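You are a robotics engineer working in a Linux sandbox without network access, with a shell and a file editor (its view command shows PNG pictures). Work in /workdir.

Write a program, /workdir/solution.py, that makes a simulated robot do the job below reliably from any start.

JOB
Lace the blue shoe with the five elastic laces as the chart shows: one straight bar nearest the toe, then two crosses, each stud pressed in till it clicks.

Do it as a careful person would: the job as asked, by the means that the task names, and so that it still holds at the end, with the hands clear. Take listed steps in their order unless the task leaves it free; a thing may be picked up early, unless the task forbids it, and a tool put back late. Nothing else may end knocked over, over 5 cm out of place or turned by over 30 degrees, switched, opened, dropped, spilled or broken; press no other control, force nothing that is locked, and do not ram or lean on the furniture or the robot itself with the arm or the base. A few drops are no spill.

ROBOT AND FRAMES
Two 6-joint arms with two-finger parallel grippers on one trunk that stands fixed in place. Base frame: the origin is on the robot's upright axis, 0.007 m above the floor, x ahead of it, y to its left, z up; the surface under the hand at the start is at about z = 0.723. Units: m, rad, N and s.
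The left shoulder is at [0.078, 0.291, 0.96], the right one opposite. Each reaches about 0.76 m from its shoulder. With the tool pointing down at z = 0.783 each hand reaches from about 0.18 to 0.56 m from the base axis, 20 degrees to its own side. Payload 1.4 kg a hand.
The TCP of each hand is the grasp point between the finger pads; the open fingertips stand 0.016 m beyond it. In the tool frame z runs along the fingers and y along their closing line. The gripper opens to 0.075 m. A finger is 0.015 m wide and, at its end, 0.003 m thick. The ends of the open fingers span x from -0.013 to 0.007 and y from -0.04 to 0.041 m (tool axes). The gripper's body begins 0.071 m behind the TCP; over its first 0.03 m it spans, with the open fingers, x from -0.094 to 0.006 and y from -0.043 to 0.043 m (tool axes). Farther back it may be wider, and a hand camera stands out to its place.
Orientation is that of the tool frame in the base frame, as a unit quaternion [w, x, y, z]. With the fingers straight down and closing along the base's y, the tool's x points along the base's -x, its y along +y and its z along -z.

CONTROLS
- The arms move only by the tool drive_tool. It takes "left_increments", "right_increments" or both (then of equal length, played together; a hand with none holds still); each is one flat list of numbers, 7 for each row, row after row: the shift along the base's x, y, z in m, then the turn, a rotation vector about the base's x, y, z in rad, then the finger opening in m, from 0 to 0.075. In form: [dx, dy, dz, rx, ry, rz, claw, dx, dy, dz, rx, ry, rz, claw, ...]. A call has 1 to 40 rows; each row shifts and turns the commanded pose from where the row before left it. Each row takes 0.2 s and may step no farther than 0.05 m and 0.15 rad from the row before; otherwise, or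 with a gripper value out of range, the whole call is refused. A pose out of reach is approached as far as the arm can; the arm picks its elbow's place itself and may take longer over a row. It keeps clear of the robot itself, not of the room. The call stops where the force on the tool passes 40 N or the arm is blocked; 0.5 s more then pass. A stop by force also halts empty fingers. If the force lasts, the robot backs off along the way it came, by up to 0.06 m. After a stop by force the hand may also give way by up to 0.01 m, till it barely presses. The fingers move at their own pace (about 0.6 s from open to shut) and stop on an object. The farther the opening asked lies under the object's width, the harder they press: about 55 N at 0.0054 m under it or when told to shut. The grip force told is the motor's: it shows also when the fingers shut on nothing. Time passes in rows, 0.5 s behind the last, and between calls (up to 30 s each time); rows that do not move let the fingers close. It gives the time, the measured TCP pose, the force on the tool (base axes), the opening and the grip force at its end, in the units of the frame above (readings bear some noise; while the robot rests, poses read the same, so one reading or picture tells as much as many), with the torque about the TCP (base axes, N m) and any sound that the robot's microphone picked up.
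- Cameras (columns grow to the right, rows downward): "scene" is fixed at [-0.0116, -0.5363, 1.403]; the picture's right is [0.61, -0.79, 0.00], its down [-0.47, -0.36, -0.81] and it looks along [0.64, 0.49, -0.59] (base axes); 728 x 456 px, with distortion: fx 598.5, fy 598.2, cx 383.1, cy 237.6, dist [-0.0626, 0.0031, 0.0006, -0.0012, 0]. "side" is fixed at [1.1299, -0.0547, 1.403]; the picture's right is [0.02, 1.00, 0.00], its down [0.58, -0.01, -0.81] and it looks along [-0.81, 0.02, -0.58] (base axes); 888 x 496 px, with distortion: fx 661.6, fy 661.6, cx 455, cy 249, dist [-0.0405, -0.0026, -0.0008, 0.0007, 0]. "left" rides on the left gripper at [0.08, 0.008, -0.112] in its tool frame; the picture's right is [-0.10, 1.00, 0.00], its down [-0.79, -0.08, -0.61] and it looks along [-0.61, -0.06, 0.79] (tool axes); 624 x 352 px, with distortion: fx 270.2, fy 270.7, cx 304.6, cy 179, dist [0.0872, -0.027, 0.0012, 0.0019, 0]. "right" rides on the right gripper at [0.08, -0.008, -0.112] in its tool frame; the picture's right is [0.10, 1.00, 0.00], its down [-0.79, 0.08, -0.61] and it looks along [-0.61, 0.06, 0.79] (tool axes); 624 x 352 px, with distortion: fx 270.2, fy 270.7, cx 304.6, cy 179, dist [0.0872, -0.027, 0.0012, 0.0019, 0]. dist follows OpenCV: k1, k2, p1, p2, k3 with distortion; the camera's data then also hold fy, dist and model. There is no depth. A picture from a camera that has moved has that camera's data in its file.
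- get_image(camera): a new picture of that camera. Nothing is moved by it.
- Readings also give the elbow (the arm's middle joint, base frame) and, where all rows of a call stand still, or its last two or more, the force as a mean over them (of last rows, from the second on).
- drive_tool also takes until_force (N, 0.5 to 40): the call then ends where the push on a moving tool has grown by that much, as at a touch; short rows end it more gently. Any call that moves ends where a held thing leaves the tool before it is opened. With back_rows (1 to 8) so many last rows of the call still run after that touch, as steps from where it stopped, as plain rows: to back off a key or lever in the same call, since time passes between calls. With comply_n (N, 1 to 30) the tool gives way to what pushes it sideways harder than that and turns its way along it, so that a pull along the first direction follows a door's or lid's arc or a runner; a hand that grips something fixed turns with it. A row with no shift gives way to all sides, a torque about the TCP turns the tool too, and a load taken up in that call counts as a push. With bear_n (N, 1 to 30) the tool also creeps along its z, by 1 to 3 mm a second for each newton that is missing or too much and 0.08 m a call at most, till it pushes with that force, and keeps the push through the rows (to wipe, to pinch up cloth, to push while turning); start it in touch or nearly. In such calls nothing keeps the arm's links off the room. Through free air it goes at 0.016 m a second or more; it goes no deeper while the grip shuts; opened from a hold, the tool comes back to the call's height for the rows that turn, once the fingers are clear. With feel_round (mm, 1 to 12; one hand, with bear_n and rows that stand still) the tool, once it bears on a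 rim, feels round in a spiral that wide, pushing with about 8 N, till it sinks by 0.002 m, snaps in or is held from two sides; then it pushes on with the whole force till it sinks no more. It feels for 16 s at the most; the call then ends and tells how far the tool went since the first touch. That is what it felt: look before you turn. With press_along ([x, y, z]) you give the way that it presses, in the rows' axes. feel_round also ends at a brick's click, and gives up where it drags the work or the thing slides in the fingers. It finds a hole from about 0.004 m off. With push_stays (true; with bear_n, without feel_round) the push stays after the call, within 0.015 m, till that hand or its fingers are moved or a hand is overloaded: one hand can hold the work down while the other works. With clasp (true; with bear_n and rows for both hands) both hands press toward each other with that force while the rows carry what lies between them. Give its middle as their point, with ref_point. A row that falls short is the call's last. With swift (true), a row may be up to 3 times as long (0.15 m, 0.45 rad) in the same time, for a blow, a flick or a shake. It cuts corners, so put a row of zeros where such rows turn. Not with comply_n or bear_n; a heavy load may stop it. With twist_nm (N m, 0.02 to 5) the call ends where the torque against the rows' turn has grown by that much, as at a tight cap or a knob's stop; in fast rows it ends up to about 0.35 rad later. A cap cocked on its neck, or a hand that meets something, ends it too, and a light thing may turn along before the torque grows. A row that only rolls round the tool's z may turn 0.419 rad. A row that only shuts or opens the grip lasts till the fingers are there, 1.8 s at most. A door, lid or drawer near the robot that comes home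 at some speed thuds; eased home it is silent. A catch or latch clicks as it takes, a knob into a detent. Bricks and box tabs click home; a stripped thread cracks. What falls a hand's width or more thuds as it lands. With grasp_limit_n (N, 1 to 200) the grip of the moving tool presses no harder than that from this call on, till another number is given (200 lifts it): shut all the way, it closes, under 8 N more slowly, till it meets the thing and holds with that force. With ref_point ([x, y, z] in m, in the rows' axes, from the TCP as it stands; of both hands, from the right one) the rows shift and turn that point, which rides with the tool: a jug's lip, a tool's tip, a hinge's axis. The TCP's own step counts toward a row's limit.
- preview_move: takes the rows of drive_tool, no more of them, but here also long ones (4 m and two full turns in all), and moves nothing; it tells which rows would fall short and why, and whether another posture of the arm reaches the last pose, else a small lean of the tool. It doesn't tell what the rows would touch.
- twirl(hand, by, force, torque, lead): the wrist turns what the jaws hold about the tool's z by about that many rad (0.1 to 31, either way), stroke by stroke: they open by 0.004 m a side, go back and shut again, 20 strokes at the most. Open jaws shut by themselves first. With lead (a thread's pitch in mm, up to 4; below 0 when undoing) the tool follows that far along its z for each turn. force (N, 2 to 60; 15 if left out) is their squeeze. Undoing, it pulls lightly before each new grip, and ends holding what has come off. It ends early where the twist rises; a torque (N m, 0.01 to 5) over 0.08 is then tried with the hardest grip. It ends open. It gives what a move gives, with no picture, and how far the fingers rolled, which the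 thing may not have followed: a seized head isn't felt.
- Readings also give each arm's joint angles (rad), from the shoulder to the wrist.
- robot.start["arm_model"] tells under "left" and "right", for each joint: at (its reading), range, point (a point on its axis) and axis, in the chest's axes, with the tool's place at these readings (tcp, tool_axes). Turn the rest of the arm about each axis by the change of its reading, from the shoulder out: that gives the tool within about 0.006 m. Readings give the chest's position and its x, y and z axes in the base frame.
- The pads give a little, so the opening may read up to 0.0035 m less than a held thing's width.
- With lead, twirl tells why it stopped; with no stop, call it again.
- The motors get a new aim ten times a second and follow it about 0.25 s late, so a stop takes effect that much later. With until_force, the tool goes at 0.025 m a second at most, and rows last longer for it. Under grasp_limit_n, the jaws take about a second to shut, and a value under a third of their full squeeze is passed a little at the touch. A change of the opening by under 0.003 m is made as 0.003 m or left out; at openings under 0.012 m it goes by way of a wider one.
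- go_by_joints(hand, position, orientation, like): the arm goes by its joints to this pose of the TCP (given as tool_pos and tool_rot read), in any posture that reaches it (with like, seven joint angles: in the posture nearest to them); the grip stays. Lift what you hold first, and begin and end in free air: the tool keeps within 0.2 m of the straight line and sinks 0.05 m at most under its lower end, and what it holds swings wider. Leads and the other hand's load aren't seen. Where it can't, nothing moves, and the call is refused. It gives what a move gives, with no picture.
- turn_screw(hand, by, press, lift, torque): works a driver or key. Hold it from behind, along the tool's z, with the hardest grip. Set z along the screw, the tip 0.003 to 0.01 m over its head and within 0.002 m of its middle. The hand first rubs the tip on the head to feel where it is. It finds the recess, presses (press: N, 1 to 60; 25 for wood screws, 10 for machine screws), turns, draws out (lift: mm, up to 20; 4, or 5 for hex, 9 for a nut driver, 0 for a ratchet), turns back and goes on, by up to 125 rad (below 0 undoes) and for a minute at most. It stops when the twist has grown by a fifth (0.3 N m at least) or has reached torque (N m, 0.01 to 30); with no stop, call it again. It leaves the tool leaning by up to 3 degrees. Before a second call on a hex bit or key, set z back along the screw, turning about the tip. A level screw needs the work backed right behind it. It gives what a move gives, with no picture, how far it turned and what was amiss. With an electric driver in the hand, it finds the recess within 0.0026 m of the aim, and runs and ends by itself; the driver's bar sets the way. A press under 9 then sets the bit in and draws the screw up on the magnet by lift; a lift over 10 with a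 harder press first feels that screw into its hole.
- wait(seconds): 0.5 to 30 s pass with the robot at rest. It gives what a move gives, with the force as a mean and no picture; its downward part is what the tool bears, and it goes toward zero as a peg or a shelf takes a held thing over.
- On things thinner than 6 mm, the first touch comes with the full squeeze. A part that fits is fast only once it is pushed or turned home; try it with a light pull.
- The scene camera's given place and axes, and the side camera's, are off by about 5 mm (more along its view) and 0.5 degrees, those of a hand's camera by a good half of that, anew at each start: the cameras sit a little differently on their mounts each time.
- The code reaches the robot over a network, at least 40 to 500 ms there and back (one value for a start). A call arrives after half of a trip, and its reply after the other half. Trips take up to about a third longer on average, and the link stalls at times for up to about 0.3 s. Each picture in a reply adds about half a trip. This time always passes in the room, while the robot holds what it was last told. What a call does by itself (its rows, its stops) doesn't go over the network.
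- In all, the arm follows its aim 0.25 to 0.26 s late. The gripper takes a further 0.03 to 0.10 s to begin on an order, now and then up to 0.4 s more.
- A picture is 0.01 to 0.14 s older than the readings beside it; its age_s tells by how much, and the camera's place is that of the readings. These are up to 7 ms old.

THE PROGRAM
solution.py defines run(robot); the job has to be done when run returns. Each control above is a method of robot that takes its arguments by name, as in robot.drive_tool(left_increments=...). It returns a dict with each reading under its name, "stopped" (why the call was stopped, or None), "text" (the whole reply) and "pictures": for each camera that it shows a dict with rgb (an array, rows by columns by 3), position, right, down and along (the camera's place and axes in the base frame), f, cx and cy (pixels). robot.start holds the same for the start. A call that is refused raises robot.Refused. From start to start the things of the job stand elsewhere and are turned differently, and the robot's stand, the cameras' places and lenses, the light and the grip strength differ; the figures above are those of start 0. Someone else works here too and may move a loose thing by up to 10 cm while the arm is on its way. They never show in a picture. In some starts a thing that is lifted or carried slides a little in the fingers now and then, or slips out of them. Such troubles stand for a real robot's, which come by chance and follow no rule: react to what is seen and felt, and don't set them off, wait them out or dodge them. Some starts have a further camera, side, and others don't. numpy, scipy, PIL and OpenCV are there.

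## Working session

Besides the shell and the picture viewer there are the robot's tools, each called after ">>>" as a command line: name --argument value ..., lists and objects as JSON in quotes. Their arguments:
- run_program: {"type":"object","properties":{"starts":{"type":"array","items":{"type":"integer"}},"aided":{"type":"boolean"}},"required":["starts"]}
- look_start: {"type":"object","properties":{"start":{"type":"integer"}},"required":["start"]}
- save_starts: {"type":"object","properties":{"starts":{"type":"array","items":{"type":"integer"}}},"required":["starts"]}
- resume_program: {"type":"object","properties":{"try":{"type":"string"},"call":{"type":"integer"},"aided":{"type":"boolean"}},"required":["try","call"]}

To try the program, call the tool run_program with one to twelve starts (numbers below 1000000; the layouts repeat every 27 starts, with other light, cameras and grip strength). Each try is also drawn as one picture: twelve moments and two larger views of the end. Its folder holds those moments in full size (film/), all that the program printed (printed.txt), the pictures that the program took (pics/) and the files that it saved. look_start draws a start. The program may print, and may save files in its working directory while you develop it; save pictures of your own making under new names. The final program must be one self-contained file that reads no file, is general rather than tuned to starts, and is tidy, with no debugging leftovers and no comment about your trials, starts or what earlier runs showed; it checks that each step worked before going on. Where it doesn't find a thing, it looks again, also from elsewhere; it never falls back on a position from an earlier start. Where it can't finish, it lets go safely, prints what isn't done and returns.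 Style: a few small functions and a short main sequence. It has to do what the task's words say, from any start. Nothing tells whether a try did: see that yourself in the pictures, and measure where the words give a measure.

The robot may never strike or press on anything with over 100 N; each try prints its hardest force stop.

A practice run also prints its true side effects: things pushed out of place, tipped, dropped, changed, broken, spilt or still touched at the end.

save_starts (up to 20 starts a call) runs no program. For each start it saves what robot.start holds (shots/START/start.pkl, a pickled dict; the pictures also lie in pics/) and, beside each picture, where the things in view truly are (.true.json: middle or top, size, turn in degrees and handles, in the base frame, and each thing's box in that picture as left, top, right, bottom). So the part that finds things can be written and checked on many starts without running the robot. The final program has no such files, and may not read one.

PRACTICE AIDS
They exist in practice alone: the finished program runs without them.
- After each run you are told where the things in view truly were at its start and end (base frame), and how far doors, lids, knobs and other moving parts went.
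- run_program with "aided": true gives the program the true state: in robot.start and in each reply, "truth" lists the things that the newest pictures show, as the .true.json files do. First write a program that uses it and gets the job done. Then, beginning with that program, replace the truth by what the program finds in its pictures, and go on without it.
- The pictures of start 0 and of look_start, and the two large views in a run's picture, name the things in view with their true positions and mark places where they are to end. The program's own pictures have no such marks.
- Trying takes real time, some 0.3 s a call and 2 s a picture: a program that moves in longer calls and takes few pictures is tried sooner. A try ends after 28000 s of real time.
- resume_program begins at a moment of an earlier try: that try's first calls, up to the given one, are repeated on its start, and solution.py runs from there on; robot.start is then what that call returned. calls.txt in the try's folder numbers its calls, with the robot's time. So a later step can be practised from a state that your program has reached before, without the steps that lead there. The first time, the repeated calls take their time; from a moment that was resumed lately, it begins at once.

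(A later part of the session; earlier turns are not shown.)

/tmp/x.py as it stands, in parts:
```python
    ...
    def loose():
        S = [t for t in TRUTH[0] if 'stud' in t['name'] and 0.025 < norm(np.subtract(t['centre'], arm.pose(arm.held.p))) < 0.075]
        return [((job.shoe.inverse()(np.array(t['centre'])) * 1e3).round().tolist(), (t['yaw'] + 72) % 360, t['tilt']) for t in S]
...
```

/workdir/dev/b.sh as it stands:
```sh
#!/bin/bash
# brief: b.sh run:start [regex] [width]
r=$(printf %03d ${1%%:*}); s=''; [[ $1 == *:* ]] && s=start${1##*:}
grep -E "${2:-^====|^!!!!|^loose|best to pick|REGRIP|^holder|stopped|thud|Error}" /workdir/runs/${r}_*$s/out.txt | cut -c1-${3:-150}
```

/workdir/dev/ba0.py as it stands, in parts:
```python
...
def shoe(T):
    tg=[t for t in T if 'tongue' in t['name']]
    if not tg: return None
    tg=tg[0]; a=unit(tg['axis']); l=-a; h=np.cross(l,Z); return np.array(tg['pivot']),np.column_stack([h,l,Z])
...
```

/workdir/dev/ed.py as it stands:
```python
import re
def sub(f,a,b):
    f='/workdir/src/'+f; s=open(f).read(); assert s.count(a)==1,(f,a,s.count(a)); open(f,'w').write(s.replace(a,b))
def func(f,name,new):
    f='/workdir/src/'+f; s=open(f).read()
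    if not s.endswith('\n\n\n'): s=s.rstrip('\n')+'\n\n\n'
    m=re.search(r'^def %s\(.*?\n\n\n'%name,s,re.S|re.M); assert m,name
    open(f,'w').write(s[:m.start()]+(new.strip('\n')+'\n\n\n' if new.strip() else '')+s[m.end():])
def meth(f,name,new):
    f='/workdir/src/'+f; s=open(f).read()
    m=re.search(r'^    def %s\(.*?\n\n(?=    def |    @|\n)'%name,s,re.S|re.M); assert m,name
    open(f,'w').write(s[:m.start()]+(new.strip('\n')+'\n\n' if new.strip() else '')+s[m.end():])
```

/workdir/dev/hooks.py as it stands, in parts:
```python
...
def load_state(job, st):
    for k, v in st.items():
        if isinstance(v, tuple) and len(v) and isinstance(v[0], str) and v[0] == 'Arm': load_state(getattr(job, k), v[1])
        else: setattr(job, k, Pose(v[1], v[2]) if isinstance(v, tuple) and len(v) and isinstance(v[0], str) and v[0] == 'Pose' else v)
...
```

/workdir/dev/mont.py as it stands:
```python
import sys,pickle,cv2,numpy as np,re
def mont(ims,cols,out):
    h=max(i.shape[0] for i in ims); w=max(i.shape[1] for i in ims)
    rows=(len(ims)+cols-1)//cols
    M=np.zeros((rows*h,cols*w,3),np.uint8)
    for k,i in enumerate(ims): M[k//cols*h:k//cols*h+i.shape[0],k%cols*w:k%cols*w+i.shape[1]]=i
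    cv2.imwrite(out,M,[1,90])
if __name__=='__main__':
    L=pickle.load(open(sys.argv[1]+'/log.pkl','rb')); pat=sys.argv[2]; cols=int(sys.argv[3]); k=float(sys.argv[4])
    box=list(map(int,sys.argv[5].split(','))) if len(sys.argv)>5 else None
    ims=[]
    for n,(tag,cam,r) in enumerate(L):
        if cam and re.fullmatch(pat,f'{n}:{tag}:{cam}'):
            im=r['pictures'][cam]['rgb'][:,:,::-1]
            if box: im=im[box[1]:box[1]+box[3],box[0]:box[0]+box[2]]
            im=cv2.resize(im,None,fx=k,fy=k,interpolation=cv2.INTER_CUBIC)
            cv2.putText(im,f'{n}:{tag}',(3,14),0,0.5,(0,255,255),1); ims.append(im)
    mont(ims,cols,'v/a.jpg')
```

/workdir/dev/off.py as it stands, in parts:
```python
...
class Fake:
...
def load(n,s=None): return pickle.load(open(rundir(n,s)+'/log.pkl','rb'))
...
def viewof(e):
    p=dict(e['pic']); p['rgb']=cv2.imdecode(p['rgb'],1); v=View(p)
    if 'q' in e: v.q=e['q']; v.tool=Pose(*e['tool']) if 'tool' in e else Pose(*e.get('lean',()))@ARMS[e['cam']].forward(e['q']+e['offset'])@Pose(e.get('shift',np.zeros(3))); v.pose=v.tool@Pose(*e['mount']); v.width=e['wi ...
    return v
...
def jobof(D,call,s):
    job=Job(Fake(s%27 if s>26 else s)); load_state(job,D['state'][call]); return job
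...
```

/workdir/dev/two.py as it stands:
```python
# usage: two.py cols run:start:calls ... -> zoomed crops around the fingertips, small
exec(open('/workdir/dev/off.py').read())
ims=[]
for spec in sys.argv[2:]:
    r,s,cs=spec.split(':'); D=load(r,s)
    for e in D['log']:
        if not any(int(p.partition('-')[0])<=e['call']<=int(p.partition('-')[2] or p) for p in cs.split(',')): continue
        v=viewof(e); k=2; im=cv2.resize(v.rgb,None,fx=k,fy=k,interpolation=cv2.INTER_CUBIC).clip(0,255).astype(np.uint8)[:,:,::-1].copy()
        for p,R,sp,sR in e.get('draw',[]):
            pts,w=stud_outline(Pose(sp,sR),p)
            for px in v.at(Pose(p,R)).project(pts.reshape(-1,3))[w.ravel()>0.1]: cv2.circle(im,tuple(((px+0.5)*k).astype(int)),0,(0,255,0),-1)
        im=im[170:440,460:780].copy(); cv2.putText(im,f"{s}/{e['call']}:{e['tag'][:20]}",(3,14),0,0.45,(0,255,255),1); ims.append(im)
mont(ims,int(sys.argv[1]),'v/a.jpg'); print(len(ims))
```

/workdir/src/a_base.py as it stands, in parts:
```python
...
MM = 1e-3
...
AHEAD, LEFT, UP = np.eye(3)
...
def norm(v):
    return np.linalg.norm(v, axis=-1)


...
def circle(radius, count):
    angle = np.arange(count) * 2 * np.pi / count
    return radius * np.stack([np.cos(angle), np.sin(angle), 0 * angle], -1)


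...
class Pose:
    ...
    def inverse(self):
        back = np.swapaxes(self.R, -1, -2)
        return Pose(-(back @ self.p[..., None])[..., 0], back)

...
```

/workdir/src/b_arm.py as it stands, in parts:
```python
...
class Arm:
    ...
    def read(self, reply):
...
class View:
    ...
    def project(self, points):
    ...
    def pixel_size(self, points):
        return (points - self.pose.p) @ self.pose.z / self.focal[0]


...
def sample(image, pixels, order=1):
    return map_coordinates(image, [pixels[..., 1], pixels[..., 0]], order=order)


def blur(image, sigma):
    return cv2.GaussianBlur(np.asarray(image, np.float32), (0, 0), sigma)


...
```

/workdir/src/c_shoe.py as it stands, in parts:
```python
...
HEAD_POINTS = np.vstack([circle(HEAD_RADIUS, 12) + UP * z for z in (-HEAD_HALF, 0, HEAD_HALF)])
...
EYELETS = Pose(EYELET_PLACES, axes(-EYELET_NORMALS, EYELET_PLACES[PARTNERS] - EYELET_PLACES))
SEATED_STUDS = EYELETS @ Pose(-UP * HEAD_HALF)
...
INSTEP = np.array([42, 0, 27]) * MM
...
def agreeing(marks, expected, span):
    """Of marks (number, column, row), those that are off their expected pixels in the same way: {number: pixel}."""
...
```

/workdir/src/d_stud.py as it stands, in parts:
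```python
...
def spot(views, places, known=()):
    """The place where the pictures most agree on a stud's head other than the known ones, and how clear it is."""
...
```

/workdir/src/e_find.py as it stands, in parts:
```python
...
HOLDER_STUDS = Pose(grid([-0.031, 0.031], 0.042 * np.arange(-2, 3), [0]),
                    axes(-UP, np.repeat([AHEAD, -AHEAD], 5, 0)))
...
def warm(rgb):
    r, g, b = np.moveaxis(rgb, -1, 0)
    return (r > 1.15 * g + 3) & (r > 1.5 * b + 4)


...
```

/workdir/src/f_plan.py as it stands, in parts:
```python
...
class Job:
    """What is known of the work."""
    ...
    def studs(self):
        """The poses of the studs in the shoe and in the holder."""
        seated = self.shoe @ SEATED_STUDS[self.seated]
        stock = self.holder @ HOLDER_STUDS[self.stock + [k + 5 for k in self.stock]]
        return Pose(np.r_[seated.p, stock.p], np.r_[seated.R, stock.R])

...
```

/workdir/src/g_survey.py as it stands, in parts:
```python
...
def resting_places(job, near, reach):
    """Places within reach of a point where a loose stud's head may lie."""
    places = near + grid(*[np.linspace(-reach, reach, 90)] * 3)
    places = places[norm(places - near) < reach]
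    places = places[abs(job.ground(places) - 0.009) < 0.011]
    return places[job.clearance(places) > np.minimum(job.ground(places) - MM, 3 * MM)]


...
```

View /workdir/v/a.jpg

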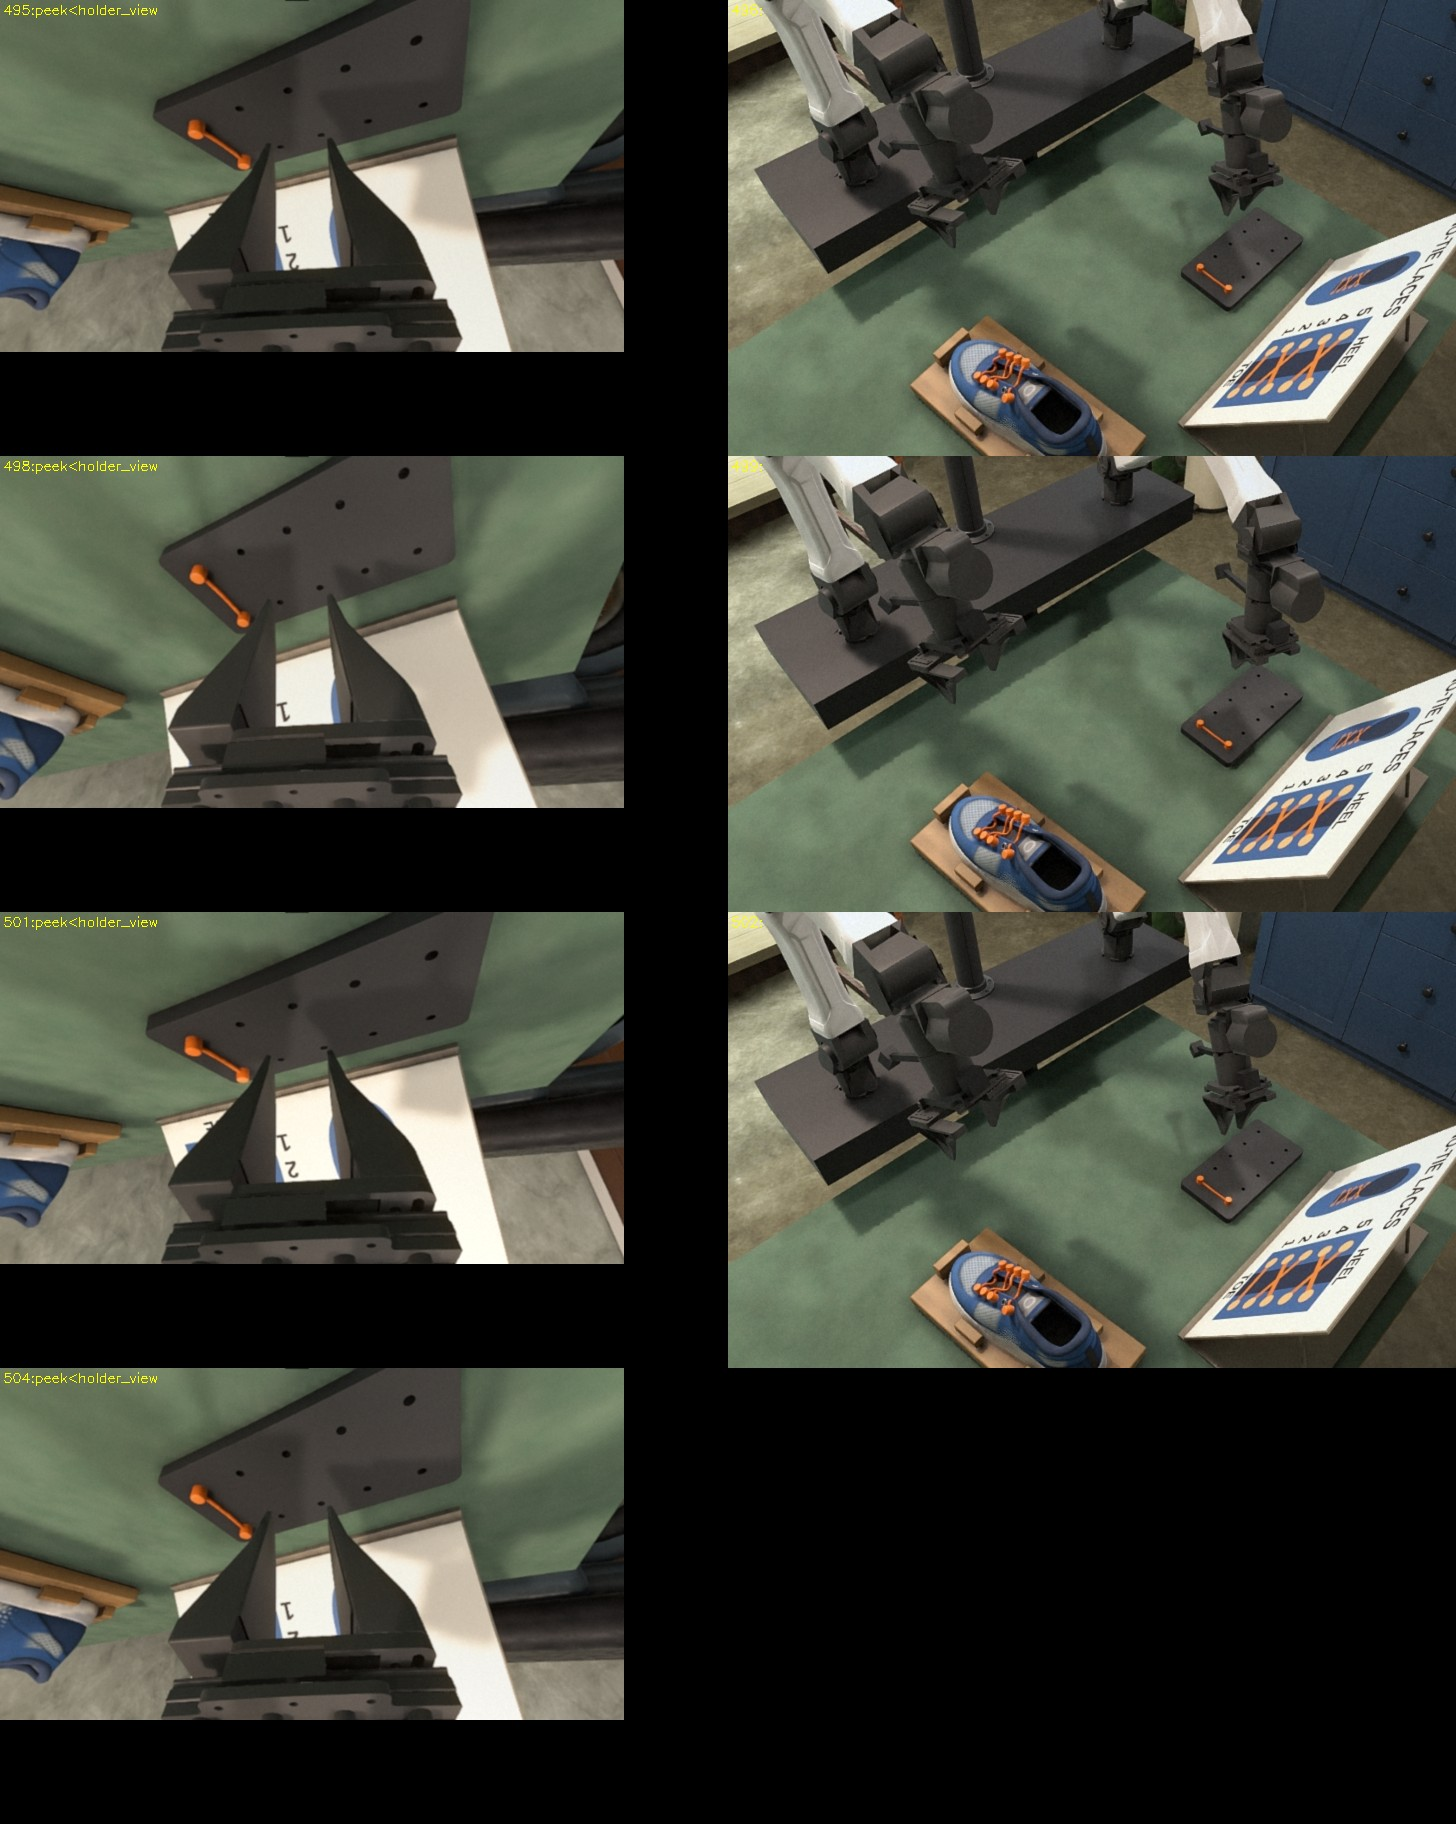

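```bash
cd /workdir && dev/b.sh 34:35 '^holder|^====|^calibrated left' | cut -c1-160 | head -60; cat > /tmp/t1.py <<'E'
exec(open('/workdir/dev/off.py').read())
D=load(34,35)
ks=sorted(D['state'])
ev=[e for e in D['log'] if 'holder_view' in e['tag']]
for e in ev[5:13]:
    k=max(c for c in ks if c<=e['call']); job=jobof(D,k,35); v=viewof(e)
    th=cv2.distanceTransform(warm(blur(v.rgb, 0.6)).astype(np.uint8), cv2.DIST_L2, 5) - 0.8
    P=job.holder(HOLDER_STUDS.p)
    out=[]
    for s in (0,5):
        px=v.project(P[s]); u,w=px.round().astype(int); sub=th[max(w-14,0):w+15,u-14:u+15]
        out.append((px.round(), np.array(np.unravel_index(sub.argmax(),sub.shape))[::-1]-14, round(sub.max()*v.pixel_size(P[s])*1e3,2), round(v.pixel_size(P[s])*1e3,2)))
    print(e['call'],job.stock,out)
E
python /tmp/t1.py
```

```text
calibrated left [ 3.4  -0.72 -2.5   9.6   0.   -0.48 -0.27 -6.66  6.49 -5.9  -0.   -0.   -0.   -0.16 -0.05  0.06  0.08 -0.17] 7 0.4
calibrated left [ -2.01   0.15  -3.13 -28.36   0.    -4.42   1.07  10.97  -3.55 -25.23   0.    -0.03  -0.01  -0.55  -0.13   0.3    0.4   -0.95] 17 0.8
calibrated left [  0.45   0.32   1.06  -0.01   0.    -8.04   1.23  11.86  -2.68 -27.3    0.01  -0.05  -0.03  -0.93  -0.55   0.36   0.44  -1.54] 27 0.8
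calibrated left [  0.29   0.09   0.3    3.47   0.    -9.88   1.47  12.58  -1.37 -23.86   0.02  -0.04  -0.02  -0.85  -0.79   0.33   0.39  -2.02] 37 0.7
calibrated left [  0.01  -0.08   0.22  -2.09   0.   -10.56   2.55  11.59  -1.4  -25.9    0.    -0.11  -0.02  -0.65  -0.98   0.51   0.43  -2.21] 45 0.7
==== STATE 48 seated []
holder [563.29 132.89 739.5 ] [0, 1, 2, 3, 4, 5, 6, 7, 8] [0, 1, 2, 3, 4]
==== STATE 63 seated []
==== STATE 80 seated []
==== STATE 94 seated [0]
==== STATE 110 seated [0]
==== STATE 123 seated [0, 5]
holder [563.22 132.99 739.48] [0, 1, 2, 3, 6, 7, 8] [0, 1, 2, 3]
==== STATE 138 seated [0, 5]
==== STATE 154 seated [0, 5]
==== STATE 178 seated [0, 5]
==== STATE 194 seated [0, 5, 2]
==== STATE 217 seated [0, 5, 2]
==== STATE 230 seated [0, 5, 2, 6]
holder [562.75 133.1  739.46] [0, 1, 2, 6, 7] [0, 1, 2]
==== STATE 246 seated [0, 5, 2, 6]
==== STATE 264 seated [0, 5, 2, 6]
==== STATE 279 seated [0, 5, 2, 6, 1]
==== STATE 302 seated [0, 5, 2, 6, 1]
==== STATE 317 seated [0, 5, 2, 6, 1, 7]
holder [562.55 133.33 739.47] [0, 1, 6] [0, 1]
==== STATE 331 seated [0, 5, 2, 6, 1, 7]
==== STATE 348 seated [0, 5, 2, 6, 1, 7]
==== STATE 366 seated [0, 5, 2, 6, 1, 7, 4]
==== STATE 382 seated [0, 5, 2, 6, 1, 7, 4]
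==== STATE 397 seated [0, 5, 2, 6, 1, 7, 4, 8]
holder [562.41 132.93 739.47] [0] [0]
holder [561.63 133.71 739.46] [0] [0]
holder [563.45 132.49 739.46] [0] [0]
holder [558.81 134.31 739.46] [0] [0]
==== STATE 421 seated [0, 5, 2, 6, 1, 7, 4, 8]
holder [562.31 133.18 739.45] [0] [0]
holder [560.63 133.66 739.46] [0] [0]
holder [566.28 131.53 739.47] [0] [0]
holder [559.29 133.86 739.47] [0] [0]
==== STATE 445 seated [0, 5, 2, 6, 1, 7, 4, 8]
holder [562.39 133.16 739.47] [0] [0]
holder [563.78 132.48 739.46] [0] [0]
holder [563.85 132.78 739.47] [0] [0]
holder [557.98 134.56 739.46] [0] [0]
==== STATE 469 seated [0, 5, 2, 6, 1, 7, 4, 8]
holder [562.11 132.92 739.47] [0] [0]
holder [561.51 133.21 739.46] [0] [0]
holder [564.33 132.5  739.46] [0] [0]
holder [558.48 134.4  739.46] [0] [0]
==== STATE 493 seated [0, 5, 2, 6, 1, 7, 4, 8]
holder [562.29 133.07 739.46] [0] [0]
holder [561.88 133.54 739.46] [0] [0]
holder [566.52 131.48 739.45] [0] [0]
holder [560.16 133.58 739.45] [0] [0]
50 [0, 1, 2, 3, 4] [(array([190., 124.]), array([-1,  1]), np.float64(8.33), np.float64(0.8)), (array([240., 158.]), array([-1,  0]), np.float64(7.13), np.float64(0.99))]
125 [0, 1, 2, 3] [(array([190., 125.]), array([0, 0]), np.float64(8.22), np.float64(0.81)), (array([239., 158.]), array([-1,  0]), np.float64(7.18), np.float64(1.0))]
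232 [0, 1, 2] [(array([190., 123.]), array([-1,  0]), np.float64(8.52), np.float64(0.8)), (array([239., 156.]), array([-1, -1]), np.float64(7.16), np.float64(0.99))]
319 [0, 1] [(array([190., 127.]), array([0, 1]), np.float64(8.25), np.float64(0.81)), (array([239., 160.]), array([-1, -1]), np.float64(7.19), np.float64(1.0))]
399 [0] [(array([192., 127.]), array([-1,  0]), np.float64(8.13), np.float64(0.81)), (array([241., 160.]), array([-1, -1]), np.float64(7.62), np.float64(1.0))]
402 [0] [(array([199., 118.]), array([0, 0]), np.float64(8.33), np.float64(0.85)), (array([244., 162.]), array([-1,  1]), np.float64(7.69), np.float64(1.01))]
405 [0] [(array([195., 138.]), array([0, 1]), np.float64(8.07), np.float64(0.79)), (array([243., 165.]), array([-1,  0]), np.float64(7.14), np.float64(0.99))]
408 [0] [(array([200., 128.]), array([0, 1]), np.float64(8.32), np.float64(0.85)), (array([247., 164.]), array([-2, -1]), np.float64(7.4), np.float64(1.03))]
```

```bash
cd /workdir && cat > /tmp/t1.py <<'E'
exec(open('/workdir/dev/off.py').read())
def find_heads2(view, holder, studs, span):
    thickness = cv2.distanceTransform(warm(blur(view.rgb, 0.6)).astype(np.uint8), cv2.DIST_L2, 5) - 0.8
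    thickness *= thickness > 0.7 * cv2.dilate(thickness, np.ones((15, 15)))
    places, found = holder(HOLDER_STUDS.p), []
    for k in studs:
        cores = thickness * view.pixel_size(places[k]) > 4.3 * MM
        centres = cv2.connectedComponentsWithStats(cores.astype(np.uint8))[3][1:]
        found += [(k, *centre) for centre in centres if norm(centre - view.project(places[k])) < span]
    return agreeing(found, view.project(places), span)
for r,s in [(33,29),(33,30),(34,2),(34,31),(34,33),(34,34),(34,35),(34,36),(34,37),(34,40)]:
    D=load(r,s)
    ks=sorted(D['state'])
    ev=[e for e in D['log'] if 'holder_view' in e['tag']]
    H=[];C=[];n=[0,0,0];res=[[],[]]
    for e in ev[5:12]:
        k=max(c for c in ks if c<=e['call']); job=jobof(D,k,s); v=viewof(e)
        th=cv2.distanceTransform(warm(blur(v.rgb, 0.6)).astype(np.uint8), cv2.DIST_L2, 5) - 0.8
        P=job.holder(HOLDER_STUDS.p)
        st=job.stock+[k+5 for k in job.stock]
        for p,L in [(P[k],H) for k in st]+[((P[k]+P[k+5])/2,C) for k in job.stock]:
            px=v.project(p); u,w=px.round().astype(int); sub=th[max(w-4,0):w+5,u-4:u+5]
            if sub.size: L.append(sub.max()*v.pixel_size(p)*1e3)
        for i,f in enumerate((find_heads,find_heads2)):
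            fo=f(v,job.holder,st,22); n[i]+=len(fo); res[i]+=list(norm(v.project(P[list(fo)])-list(fo.values())))
        n[2]+=len(st)
    print(s,'head',np.percentile(H,[5,20,50,100]),'cord',np.percentile(C,[50,100]),n,[np.percentile(x,[50,100]) for x in res])
E
python /tmp/t1.py
```

```text
29 head [-0.75  5.81  7.37  8.26] cord [2.97 3.58] [34, 34, 40] [array([ 2.6, 10.7]), array([ 2.46, 10.29])]
30 head [6.52 7.1  7.41 8.08] cord [3.15 3.54] [34, 37, 38] [array([ 0.81, 15.77]), array([0.79, 2.61])]
2 head [4.9  6.59 6.87 8.05] cord [2.83 3.19] [29, 29, 30] [array([1.66, 8.95]), array([1.83, 9.04])]
31 head [5.31 6.97 7.24 8.1 ] cord [3.14 3.34] [29, 30, 30] [array([0.52, 4.48]), array([0.66, 4.63])]
33 head [6.5  7.2  7.47 8.27] cord [3.07 3.53] [24, 24, 24] [array([0.75, 2.28]), array([0.72, 2.25])]
34 head [6.34 6.69 7.19 7.88] cord [2.78 3.25] [30, 30, 30] [array([0.68, 1.46]), array([0.6 , 1.07])]
35 head [6.37 7.08 7.24 8.52] cord [3.17 3.55] [27, 34, 34] [array([0.62, 1.81]), array([0.74, 1.55])]
36 head [5.56 6.54 6.92 8.06] cord [2.89 3.07] [29, 30, 30] [array([0.62, 1.61]), array([0.49, 1.56])]
37 head [6.46 7.16 7.42 8.42] cord [3.21 3.8 ] [19, 24, 24] [array([0.66, 2.32]), array([0.67, 2.11])]
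40 head [4.36 6.94 7.15 7.92] cord [2.9  3.22] [27, 28, 28] [array([ 2.64, 10.44]), array([1.46, 6.76])]
```

```bash
cd /workdir && python - <<'E'
exec(open('dev/ed.py').read())
sub('e_find.py',"""    places, found = holder(HOLDER_STUDS.p), []
    for k in studs:
        cores = thickness * view.pixel_size(places[k]) > 3.3 * MM""","""    thickness *= thickness > 0.7 * cv2.dilate(thickness, np.ones((15, 15)))
    places, found = holder(HOLDER_STUDS.p), []
    for k in studs:
        cores = thickness * view.pixel_size(places[k]) > 4.3 * MM""")
E
for s in 33 34 37 36; do echo == $s; dev/b.sh 34:$s '^====|^loose|^spot|^!!!!' 130 | tail -42 | grep -v spot | head -24; done
```

```text
== 33
==== STATE 388 seated [0, 5, 2, 6, 1]
loose [27.09 13.43 24.76] [-0.18  0.97  0.14] [ 0.81  0.23 -0.54] 0.528
!!!! TROUBLE the right hand holds no stud check_held<close_on<take_loose<take_from_shoe<advance<lace
==== STATE 422 seated [0, 5, 2, 6, 1]
loose [31.14 38.74 19.91] [-0.91 -0.41 -0.01] [ 0.38 -0.86  0.34] 0.859
==== STATE 444 seated [0, 5, 2, 6, 1]
==== STATE 447 seated [0, 5, 2, 6, 1]
loose [30.33 38.62 19.99] [-0.95 -0.32  0.02] [ 0.32 -0.95 -0.04] 0.834
!!!! TROUBLE the right hand holds no stud check_held<close_on<take_loose<take_from_shoe<advance<lace
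==== STATE 481 seated [0, 5, 2, 6, 1]
loose [29.    6.95 23.93] [ 0.33 -0.57 -0.75] [-0.27 -0.82  0.51] 0.502
!!!! TROUBLE the right hand holds no stud check_held<close_on<take_loose<take_from_shoe<advance<lace
==== STATE 515 seated [0, 5, 2, 6, 1]
loose [31.56 36.94 20.45] [-0.95 -0.2  -0.23] [ 0.18 -0.98  0.11] 0.896
==== STATE 538 seated [0, 5, 2, 6, 1]
==== STATE 541 seated [0, 5, 2, 6, 1]
loose [30.86 36.92 22.07] [-0.53 -0.44 -0.72] [ 0.29 -0.9   0.33] 0.939
!!!! TROUBLE the right hand holds no stud check_held<close_on<take_loose<take_from_shoe<advance<lace
== 34
==== STATE 543 seated [5, 0, 7, 1, 6, 2, 9, 3, 8]
loose [ 65.33 -33.41  37.46] [-0.62  0.28 -0.74] [0.04 0.95 0.32] 0.871
!!!! TROUBLE the right hand holds no stud check_held<close_on<take_loose<take_from_shoe<advance<lace
==== STATE 577 seated [5, 0, 7, 1, 6, 2, 9, 3, 8]
loose [38.86  6.4  25.18] [-0.33  0.91 -0.25] [ 0.42 -0.1  -0.9 ] 0.429
!!!! TROUBLE the right hand holds no stud check_held<close_on<take_loose<take_from_shoe<advance<lace
==== STATE 611 seated [5, 0, 7, 1, 6, 2, 9, 3, 8]
loose [60.86  7.35 38.94] [ 0.59 -0.43 -0.68] [-0.16 -0.89  0.42] 0.246
!!!! TROUBLE the loose stud cannot be made out find_loose<take_from_shoe<advance<lace
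==== STATE 631 seated [5, 0, 7, 1, 6, 2, 9, 3, 8]
loose [60.05  7.52 39.51] [ 0.15 -0.94 -0.31] [-0.66 -0.33  0.67] 0.266
!!!! TROUBLE the loose stud cannot be made out find_loose<take_from_shoe<advance<lace
==== STATE 651 seated [5, 0, 7, 1, 6, 2, 9, 3, 8]
loose [59.24  7.37 41.33] [ 0.55  0.25 -0.79] [ 0.25 -0.96 -0.13] 0.172
!!!! TROUBLE the loose stud cannot be made out find_loose<take_from_shoe<advance<lace
==== STATE 671 seated [5, 0, 7, 1, 6, 2, 9, 3, 8]
loose [59.25  7.35 40.07] [ 0.11 -0.96 -0.26] [ 0.79  0.24 -0.56] 0.272
!!!! TROUBLE the loose stud cannot be made out find_loose<take_from_shoe<advance<lace
== 37
==== STATE 283 seated [0, 5, 2, 6, 1]
loose [30.12 34.07 23.7 ] [-0.47 -0.31 -0.83] [ 0.3  -0.94  0.18] 0.8
!!!! TROUBLE the right hand holds no stud check_held<close_on<take_loose<take_from_shoe<advance<lace
==== STATE 316 seated [0, 5, 2, 6, 1]
loose [28.91 -0.01 20.23] [ 0.23 -0.87 -0.43] [-0.4  -0.49  0.77] 0.32
!!!! TROUBLE the right hand holds no stud check_held<close_on<take_loose<take_from_shoe<advance<lace
==== STATE 349 seated [0, 5, 2, 6, 1]
loose [25.57  6.05 19.61] [-0.36  0.87  0.33] [ 0.59  0.49 -0.64] 0.276
!!!! TROUBLE the loose stud cannot be made out find_loose<take_from_shoe<advance<lace
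==== STATE 369 seated [0, 5, 2, 6, 1]
loose [27.   -1.94 20.83] [ 0.27  0.93 -0.26] [-0.52  0.37  0.77] 0.272
!!!! TROUBLE the loose stud cannot be made out find_loose<take_from_shoe<advance<lace
==== STATE 389 seated [0, 5, 2, 6, 1]
loose [26.35  0.93 20.37] [ 0.35 -0.71 -0.61] [-0.18 -0.69  0.7 ] 0.209
!!!! TROUBLE the loose stud cannot be made out find_loose<take_from_shoe<advance<lace
==== STATE 409 seated [0, 5, 2, 6, 1]
loose [27.21  0.75 20.17] [ 0.41 -0.72 -0.56] [-0.28 -0.68  0.68] 0.243
!!!! TROUBLE the loose stud cannot be made out find_loose<take_from_shoe<advance<lace
== 36
==== STATE 326 seated [5, 0, 7, 1, 6, 2]
==== STATE 350 seated [5, 0, 7, 1, 6, 2]
==== STATE 368 seated [5, 0, 7, 1, 6, 2, 9]
loose [ 63.09 -32.85  37.79] [-0.62  0.26 -0.74] [0.02 0.95 0.31] 0.861
==== STATE 391 seated [5, 0, 7, 1, 6, 2, 9]
==== STATE 400 seated [5, 0, 7, 1, 6, 2, 9]
loose [ 62.43 -32.18  37.46] [-0.19  0.16 -0.97] [ 0.98  0.13 -0.17] 0.792
==== STATE 417 seated [5, 0, 7, 1, 6, 2, 9]
==== STATE 433 seated [5, 0, 7, 1, 6, 2, 9, 3]
==== STATE 447 seated [5, 0, 7, 1, 6, 2, 9, 3]
==== STATE 471 seated [5, 0, 7, 1, 6, 2, 9, 3]
==== STATE 487 seated [5, 0, 7, 1, 6, 2, 9, 3, 8]
loose [ 62.81 -32.89  37.57] [-0.67  0.22 -0.71] [-0.    0.95  0.3 ] 0.829
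!!!! TROUBLE the right hand holds no stud check_held<close_on<take_loose<take_from_shoe<advance<lace
==== STATE 521 seated [5, 0, 7, 1, 6, 2, 9, 3, 8]
loose [ 62.72 -33.06  32.69] [-0.92  0.08 -0.37] [-0.06  0.94  0.35] 0.754
==== STATE 545 seated [5, 0, 7, 1, 6, 2, 9, 3, 8]
==== STATE 555 seated [5, 0, 7, 1, 6, 2, 9, 3, 8]
loose [ 75.95 -26.97  49.32] [-0.14  0.36 -0.92] [0.11 0.93 0.35] 0.803
==== STATE 577 seated [5, 0, 7, 1, 6, 2, 9, 3, 8]
```

```bash
cd /workdir && python dev/two.py 4 34:34:543-551 34:34:611-619 34:37:283-291 34:37:349-357 34:33:388-396
```

```text
22
```

View /workdir/v/a.jpg

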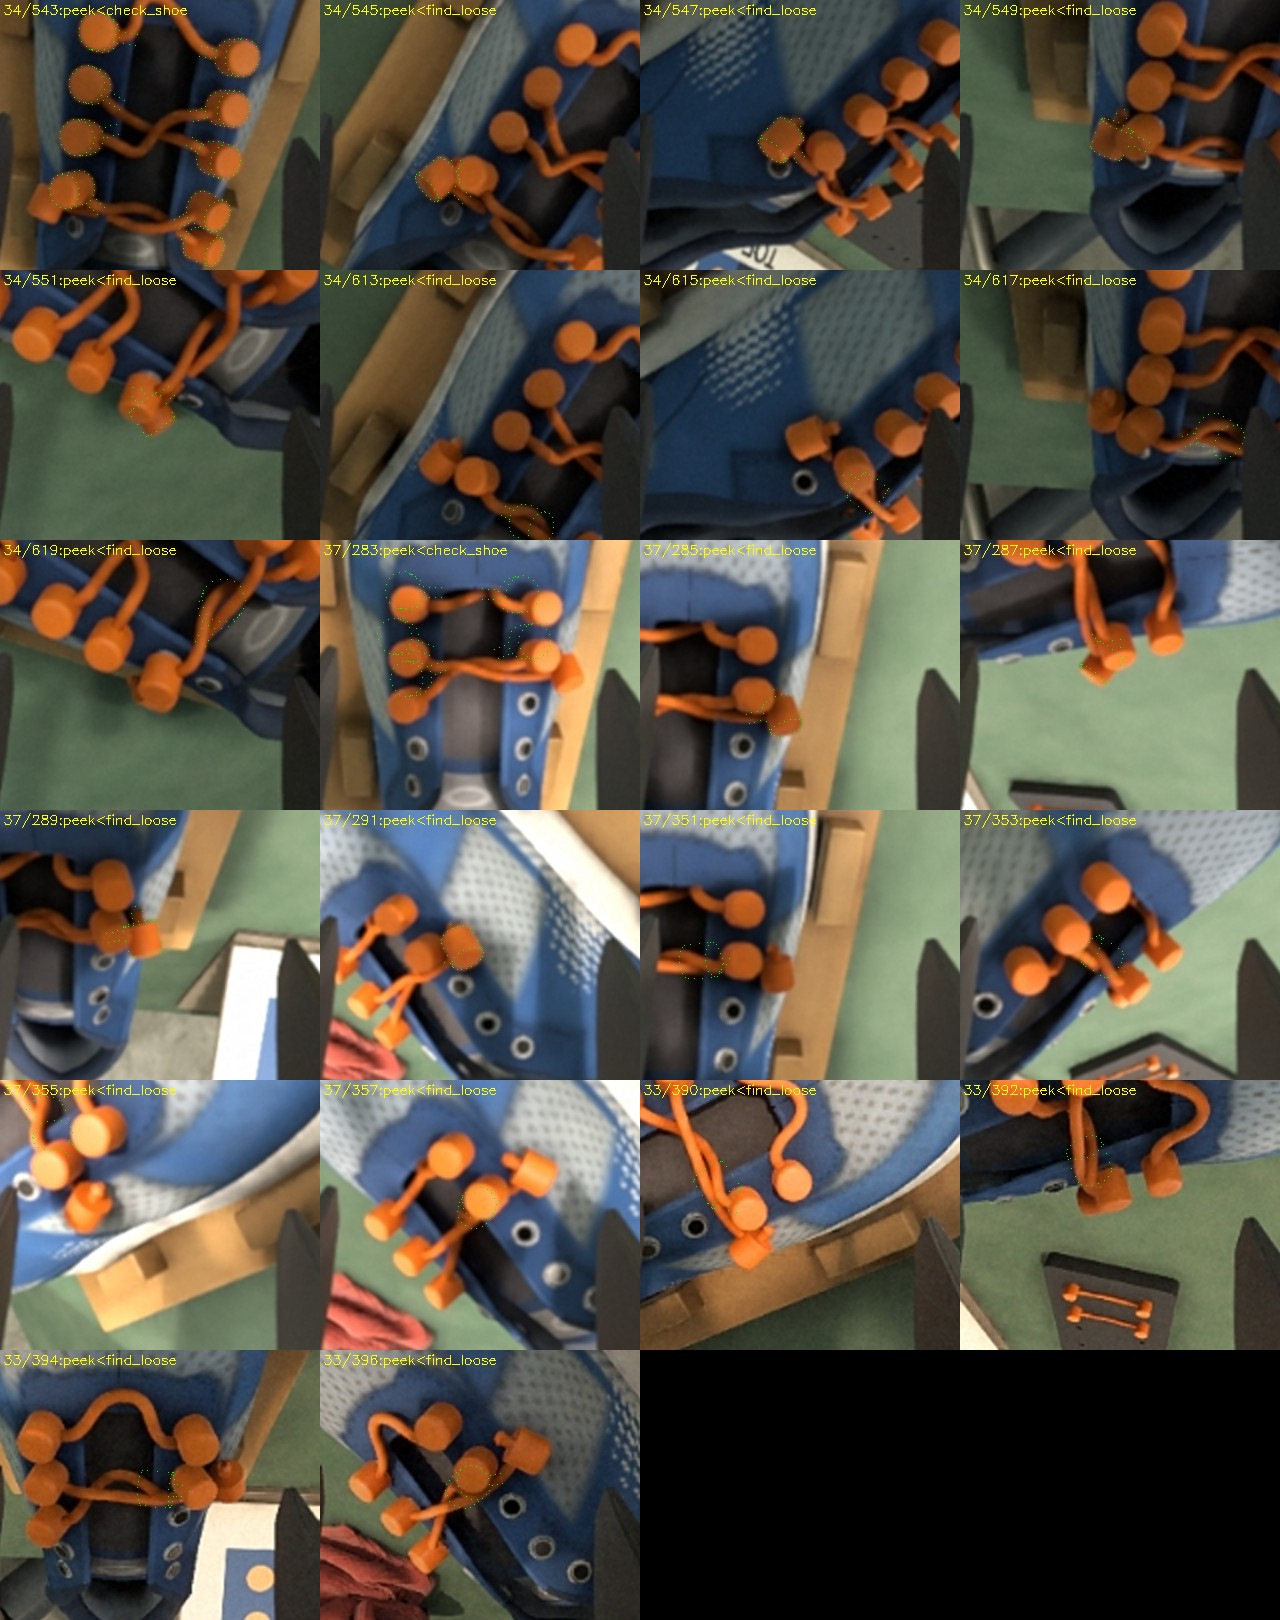

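```bash
cd /workdir && cat > dev/loose.py <<'E'
exec(open('/workdir/dev/off.py').read())
def cases(runs):
  for r in runs:
    for d in sorted(glob.glob(f'/workdir/runs/{r:03d}_*')):
        s=int(d.split('start')[-1]); D=load(r,s); ks=sorted(D['state'])
        for a,b in zip(ks,ks[1:]+[1e9]):
            ev=[e for e in D['log'] if a<e['call']<=b and 'find_loose' in e['tag']]
            if not ev: continue
            job=Job(Fake(0)); st={k:v for k,v in D['state'][a].items() if k in vars(job)}; load_state(job,st)
            if not job.seated: continue
            T={tuple(t['centre']) for e in ev for t in e['truth'] or [] if 'stud' in t['name']}
            T=np.array([t for t in T if norm(np.array(t)-job.shoe(INSTEP))<0.1]); true=None
            if len(T):
                S=(job.shoe@SEATED_STUDS[job.seated])(3*MM*UP)
                offs=T-S[0]; offs=offs[norm(offs)<0.03]
                off=min(offs,key=lambda o:norm(T[:,None]-o-S).min(0).mean()+0.1*norm(o))
                dd=norm(T[:,None]-off-S).min(1); true=T[dd.argmax()]-off if dd.max()>0.006 else None
            yield f'{r}:{s}:{a}',job,[viewof(e) for e in ev],true
E
cat > /tmp/t2.py <<'E'
exec(open('/workdir/dev/loose.py').read())
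OUT[0]=open('/dev/null','w')
def spot2(views, places, known=()):
    total = 0
    for view in views:
        r, g, b = np.moveaxis(blur(view.rgb, 1), -1, 0)
        image = np.clip(np.minimum(r - g, 2 * (g - b)) / (r + 30), 0, 1)
        hidden = np.zeros_like(image)
        for head in known:
            cv2.fillConvexPoly(hidden, cv2.convexHull(view.project(head).round().astype(np.int32)), 1)
        pixels, size = view.project(places)[:, None], view.pixel_size(places)[:, None, None]
        inner, outer = (pixels + circle(radius, 12)[:, :2] / size for radius in (4.8 * MM, 8.5 * MM))
        filled = np.sort(sample(image, inner, 0), 1)[:, :4].mean(1)
        around = np.sort(sample(image * (1 - hidden), outer, 0), 1)[:, 3:9].mean(1)
        total = total + np.sqrt(np.maximum(filled - around, 0)) * (1 - K * sample(hidden, inner, 0).mean(1))
    return total / len(views)
K=0.6
for name,job,views,true in cases([33,34]):
    anchor=EYELETS.p[job.seated[-1]]
    places=resting_places(job, job.shoe(anchor), 0.072)
    if true is None: print(name,'no truth'); continue
    near=norm(places-true)<0.008
    p,c=spot(views,places,job.studs()(HEAD_POINTS))
    out=[]
    for n in (1,2,4):
        t=spot2(views[:n],places,job.studs()(HEAD_POINTS)); out+=['%.2f/%.2f%s'%(t[near].max(),t[~near&(norm(places-true)>0.012)].max(),'' if near[t.argmax()] else '!')]
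    print(name,(job.shoe.inverse()(true)*1e3).round(),'old %.0f %.2f'%(norm(p-true)*1e3,c),*out)
E
python /tmp/t2.py
```

```text
33:29:104 [  0. -38.   9.] old 4 0.55 0.59/0.59 0.56/0.29 0.56/0.15
33:29:188 [ 26. -36.  19.] old 4 0.57 0.61/0.62! 0.57/0.31 0.58/0.20
33:29:212 [ 17. -21.  26.] old 5 0.52 0.53/0.50 0.47/0.33 0.49/0.23
33:29:304 [ 31. -36.  22.] old 5 0.52 0.60/0.61! 0.52/0.47 0.53/0.46
33:30:98 [  5. -39.   9.] old 5 0.59 0.62/0.62! 0.58/0.31 0.59/0.16
33:30:196 [ 32. -36.  23.] old 5 0.57 0.60/0.62! 0.57/0.34 0.56/0.22
33:30:283 [ 28. -37.  20.] old 5 0.52 0.58/0.59! 0.56/0.48 0.53/0.36
33:30:373 [ 62. -34.  34.] old 4 0.58 0.64/0.64! 0.59/0.39 0.59/0.29
33:30:407 [ 56. -24.  44.] old 4 0.60 0.64/0.63! 0.61/0.40 0.60/0.30
33:30:490 [ 67. -33.  35.] old 4 0.59 0.64/0.64 0.56/0.50 0.56/0.40
33:30:524 [ 72. -33.  37.] old 5 0.61 0.62/0.65! 0.60/0.41 0.60/0.29
33:31:99 [ 0. 38.  7.] old 5 0.57 0.58/0.59! 0.56/0.29 0.55/0.16
33:33:98 [-2. 38.  7.] old 5 0.56 0.60/0.63! 0.60/0.31 0.57/0.18
34:2:152 [ -7. -35.   6.] old 4 0.56 0.50/0.51! 0.54/0.30 0.56/0.15
34:2:269 [ 26. -34.  20.] old 2 0.51 0.31/0.37! 0.42/0.30 0.50/0.20
34:2:298 [ 22. -20.  29.] old 3 0.52 0.31/0.35! 0.42/0.29 0.50/0.19
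34:2:389 [ 28. -36.  20.] old 5 0.52 0.50/0.52! 0.53/0.41 0.53/0.31
34:2:509 [ 53. -32.  34.] old 3 0.50 0.41/0.42! 0.47/0.35 0.49/0.23
34:2:535 [ 53. -20.  47.] old 5 0.49 0.34/0.35! 0.40/0.35 0.48/0.24
34:2:644 [ 67. -33.  35.] old 4 0.51 0.54/0.55! 0.54/0.38 0.53/0.30
34:2:671 [ 73. -26.  46.] old 5 0.59 0.58/0.58! 0.58/0.36 0.58/0.27
34:31:145 [-9. 35.  5.] old 3 0.60 0.56/0.56! 0.57/0.29 0.59/0.19
34:31:177 [-2. 24. 14.] old 3 0.56 0.53/0.54! 0.54/0.29 0.56/0.19
34:31:268 [30. 35. 20.] old 4 0.57 0.60/0.59 0.60/0.30 0.56/0.18
34:31:298 [21. 21. 26.] old 7 0.58 0.58/0.56 0.57/0.34 0.58/0.22
34:31:402 [28. 35. 19.] old 6 0.50 0.59/0.59 0.51/0.42 0.53/0.34
34:31:493 [64. 33. 33.] old 5 0.57 0.60/0.62! 0.58/0.38 0.58/0.28
34:31:520 [56. 24. 42.] old 6 0.61 0.64/0.63 0.61/0.34 0.60/0.28
34:31:598 [64. 31. 38.] old 7 0.51 0.56/0.55 0.49/0.47 0.53/0.33
34:31:632 [70. 26. 43.] old 4 0.61 0.63/0.62! 0.61/0.39 0.62/0.30
34:33:97 [-1. 38.  7.] old 5 0.55 0.60/0.62! 0.59/0.31 0.55/0.19
34:33:200 [30. 35. 20.] old 6 0.56 0.61/0.62! 0.60/0.35 0.55/0.23
34:33:281 [30. 37. 18.] old 31 0.38 0.39/0.47! 0.32/0.43! 0.43/0.36
34:33:314 [28. 36. 18.] old 6 0.42 0.43/0.47! 0.42/0.36 0.47/0.35
34:33:347 [28. 36. 18.] old 3 0.44 0.52/0.52! 0.46/0.42 0.50/0.38
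34:33:369 [30. 37. 18.] old 3 0.45 0.45/0.51! 0.46/0.41 0.49/0.40
34:33:388 [30. 37. 18.] old 30 0.44 0.46/0.47! 0.44/0.41 0.48/0.36
34:33:422 [30. 36. 18.] old 6 0.47 0.46/0.49! 0.43/0.43 0.48/0.41
34:33:447 [30. 36. 18.] old 4 0.44 0.44/0.45! 0.42/0.39 0.49/0.38
34:33:481 [26. 35. 18.] old 28 0.45 0.55/0.54! 0.44/0.48! 0.48/0.45
34:33:515 [30. 36. 18.] old 5 0.45 0.49/0.51! 0.45/0.38 0.49/0.39
34:33:541 [30. 37. 18.] old 5 0.46 0.39/0.45! 0.42/0.45! 0.49/0.41
34:34:101 [  1. -38.   9.] old 3 0.58 0.59/0.60! 0.57/0.30 0.58/0.15
34:34:160 [  8. -23.  17.] old 9 0.57 0.60/0.60! 0.58/0.54 0.57/0.40!
34:34:248 [ 28. -37.  20.] old 4 0.56 0.60/0.60! 0.58/0.31 0.58/0.22
34:34:279 [ 20. -20.  28.] old 5 0.58 0.61/0.55 0.59/0.33 0.58/0.18
34:34:364 [ 27. -35.  21.] old 3 0.49 0.62/0.62! 0.58/0.50 0.53/0.30
34:34:456 [ 63. -33.  34.] old 4 0.57 0.60/0.62! 0.57/0.36 0.58/0.24
34:34:543 [ 64. -32.  35.] old 4 0.51 0.63/0.63! 0.57/0.45 0.53/0.36
34:34:577 [ 62. -35.  30.] old 51 0.39 0.54/0.54! 0.57/0.44 0.47/0.40
34:34:611 [ 62. -34.  31.] old 44 0.44 0.56/0.53 0.56/0.42 0.49/0.41
34:34:631 [ 62. -34.  31.] old 44 0.43 0.57/0.53 0.58/0.44 0.48/0.41
34:34:651 [ 62. -34.  31.] old 43 0.43 0.57/0.55 0.58/0.46 0.50/0.43
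34:34:671 [ 62. -34.  31.] old 42 0.42 0.56/0.53 0.58/0.42 0.48/0.41
34:35:94 [ 4. 39.  9.] old 3 0.56 0.55/0.57! 0.55/0.29 0.54/0.16
34:35:194 [27. 36. 20.] old 4 0.55 0.58/0.56 0.56/0.31 0.55/0.20
34:35:279 [27. 37. 19.] old 4 0.50 0.58/0.58! 0.49/0.47 0.52/0.36
34:35:366 [61. 34. 33.] old 4 0.60 0.58/0.58! 0.55/0.35 0.58/0.28
34:36:99 [ -1. -38.   9.] old 3 0.58 0.61/0.60! 0.58/0.30 0.57/0.15
34:36:179 [ 30. -35.  23.] old 3 0.56 0.60/0.61! 0.57/0.30 0.57/0.21
34:36:269 [ 27. -37.  21.] old 3 0.49 0.58/0.61! 0.55/0.47 0.53/0.34
34:36:368 [ 63. -33.  35.] old 3 0.58 0.60/0.60 0.56/0.37 0.57/0.25
34:36:400 [ 63. -33.  35.] old 3 0.57 0.61/0.61 0.60/0.37 0.59/0.27
34:36:487 [ 62. -34.  35.] old 4 0.51 0.62/0.64! 0.59/0.44 0.53/0.44
34:36:521 [ 61. -34.  32.] old 3 0.51 0.57/0.60! 0.57/0.47 0.54/0.43
34:36:555 [ 76. -28.  47.] old 4 0.57 0.62/0.62 0.57/0.33 0.56/0.28
34:37:95 [ 6. 39.  9.] old 5 0.55 0.60/0.60! 0.57/0.30 0.52/0.20
34:37:192 [30. 35. 21.] old 3 0.56 0.61/0.62! 0.57/0.31 0.54/0.19
34:37:283 [28. 34. 21.] old 5 0.54 0.54/0.55! 0.51/0.43 0.54/0.37
34:37:316 [27. 37. 18.] old 36 0.43 0.48/0.52! 0.41/0.43! 0.44/0.29
34:37:349 [26. 36. 18.] old 35 0.41 0.48/0.51! 0.40/0.38 0.47/0.28
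34:37:369 [26. 36. 18.] old 35 0.45 0.48/0.49! 0.40/0.43! 0.44/0.30
34:37:389 [26. 36. 18.] old 35 0.46 0.48/0.51! 0.39/0.43! 0.43/0.29
34:37:409 [26. 36. 18.] old 35 0.45 0.46/0.49! 0.40/0.43! 0.45/0.32
34:40:102 [ -5. -37.   8.] old 3 0.60 0.63/0.64! 0.61/0.32 0.60/0.16
34:40:188 [ 31. -35.  24.] old 4 0.58 0.61/0.63! 0.56/0.35 0.57/0.24
34:40:276 [ 28. -37.  20.] old 4 0.49 0.55/0.59! 0.55/0.48 0.51/0.35
34:40:310 [ 37. -23.  36.] old 4 0.60 0.65/0.61 0.60/0.35 0.59/0.29
```

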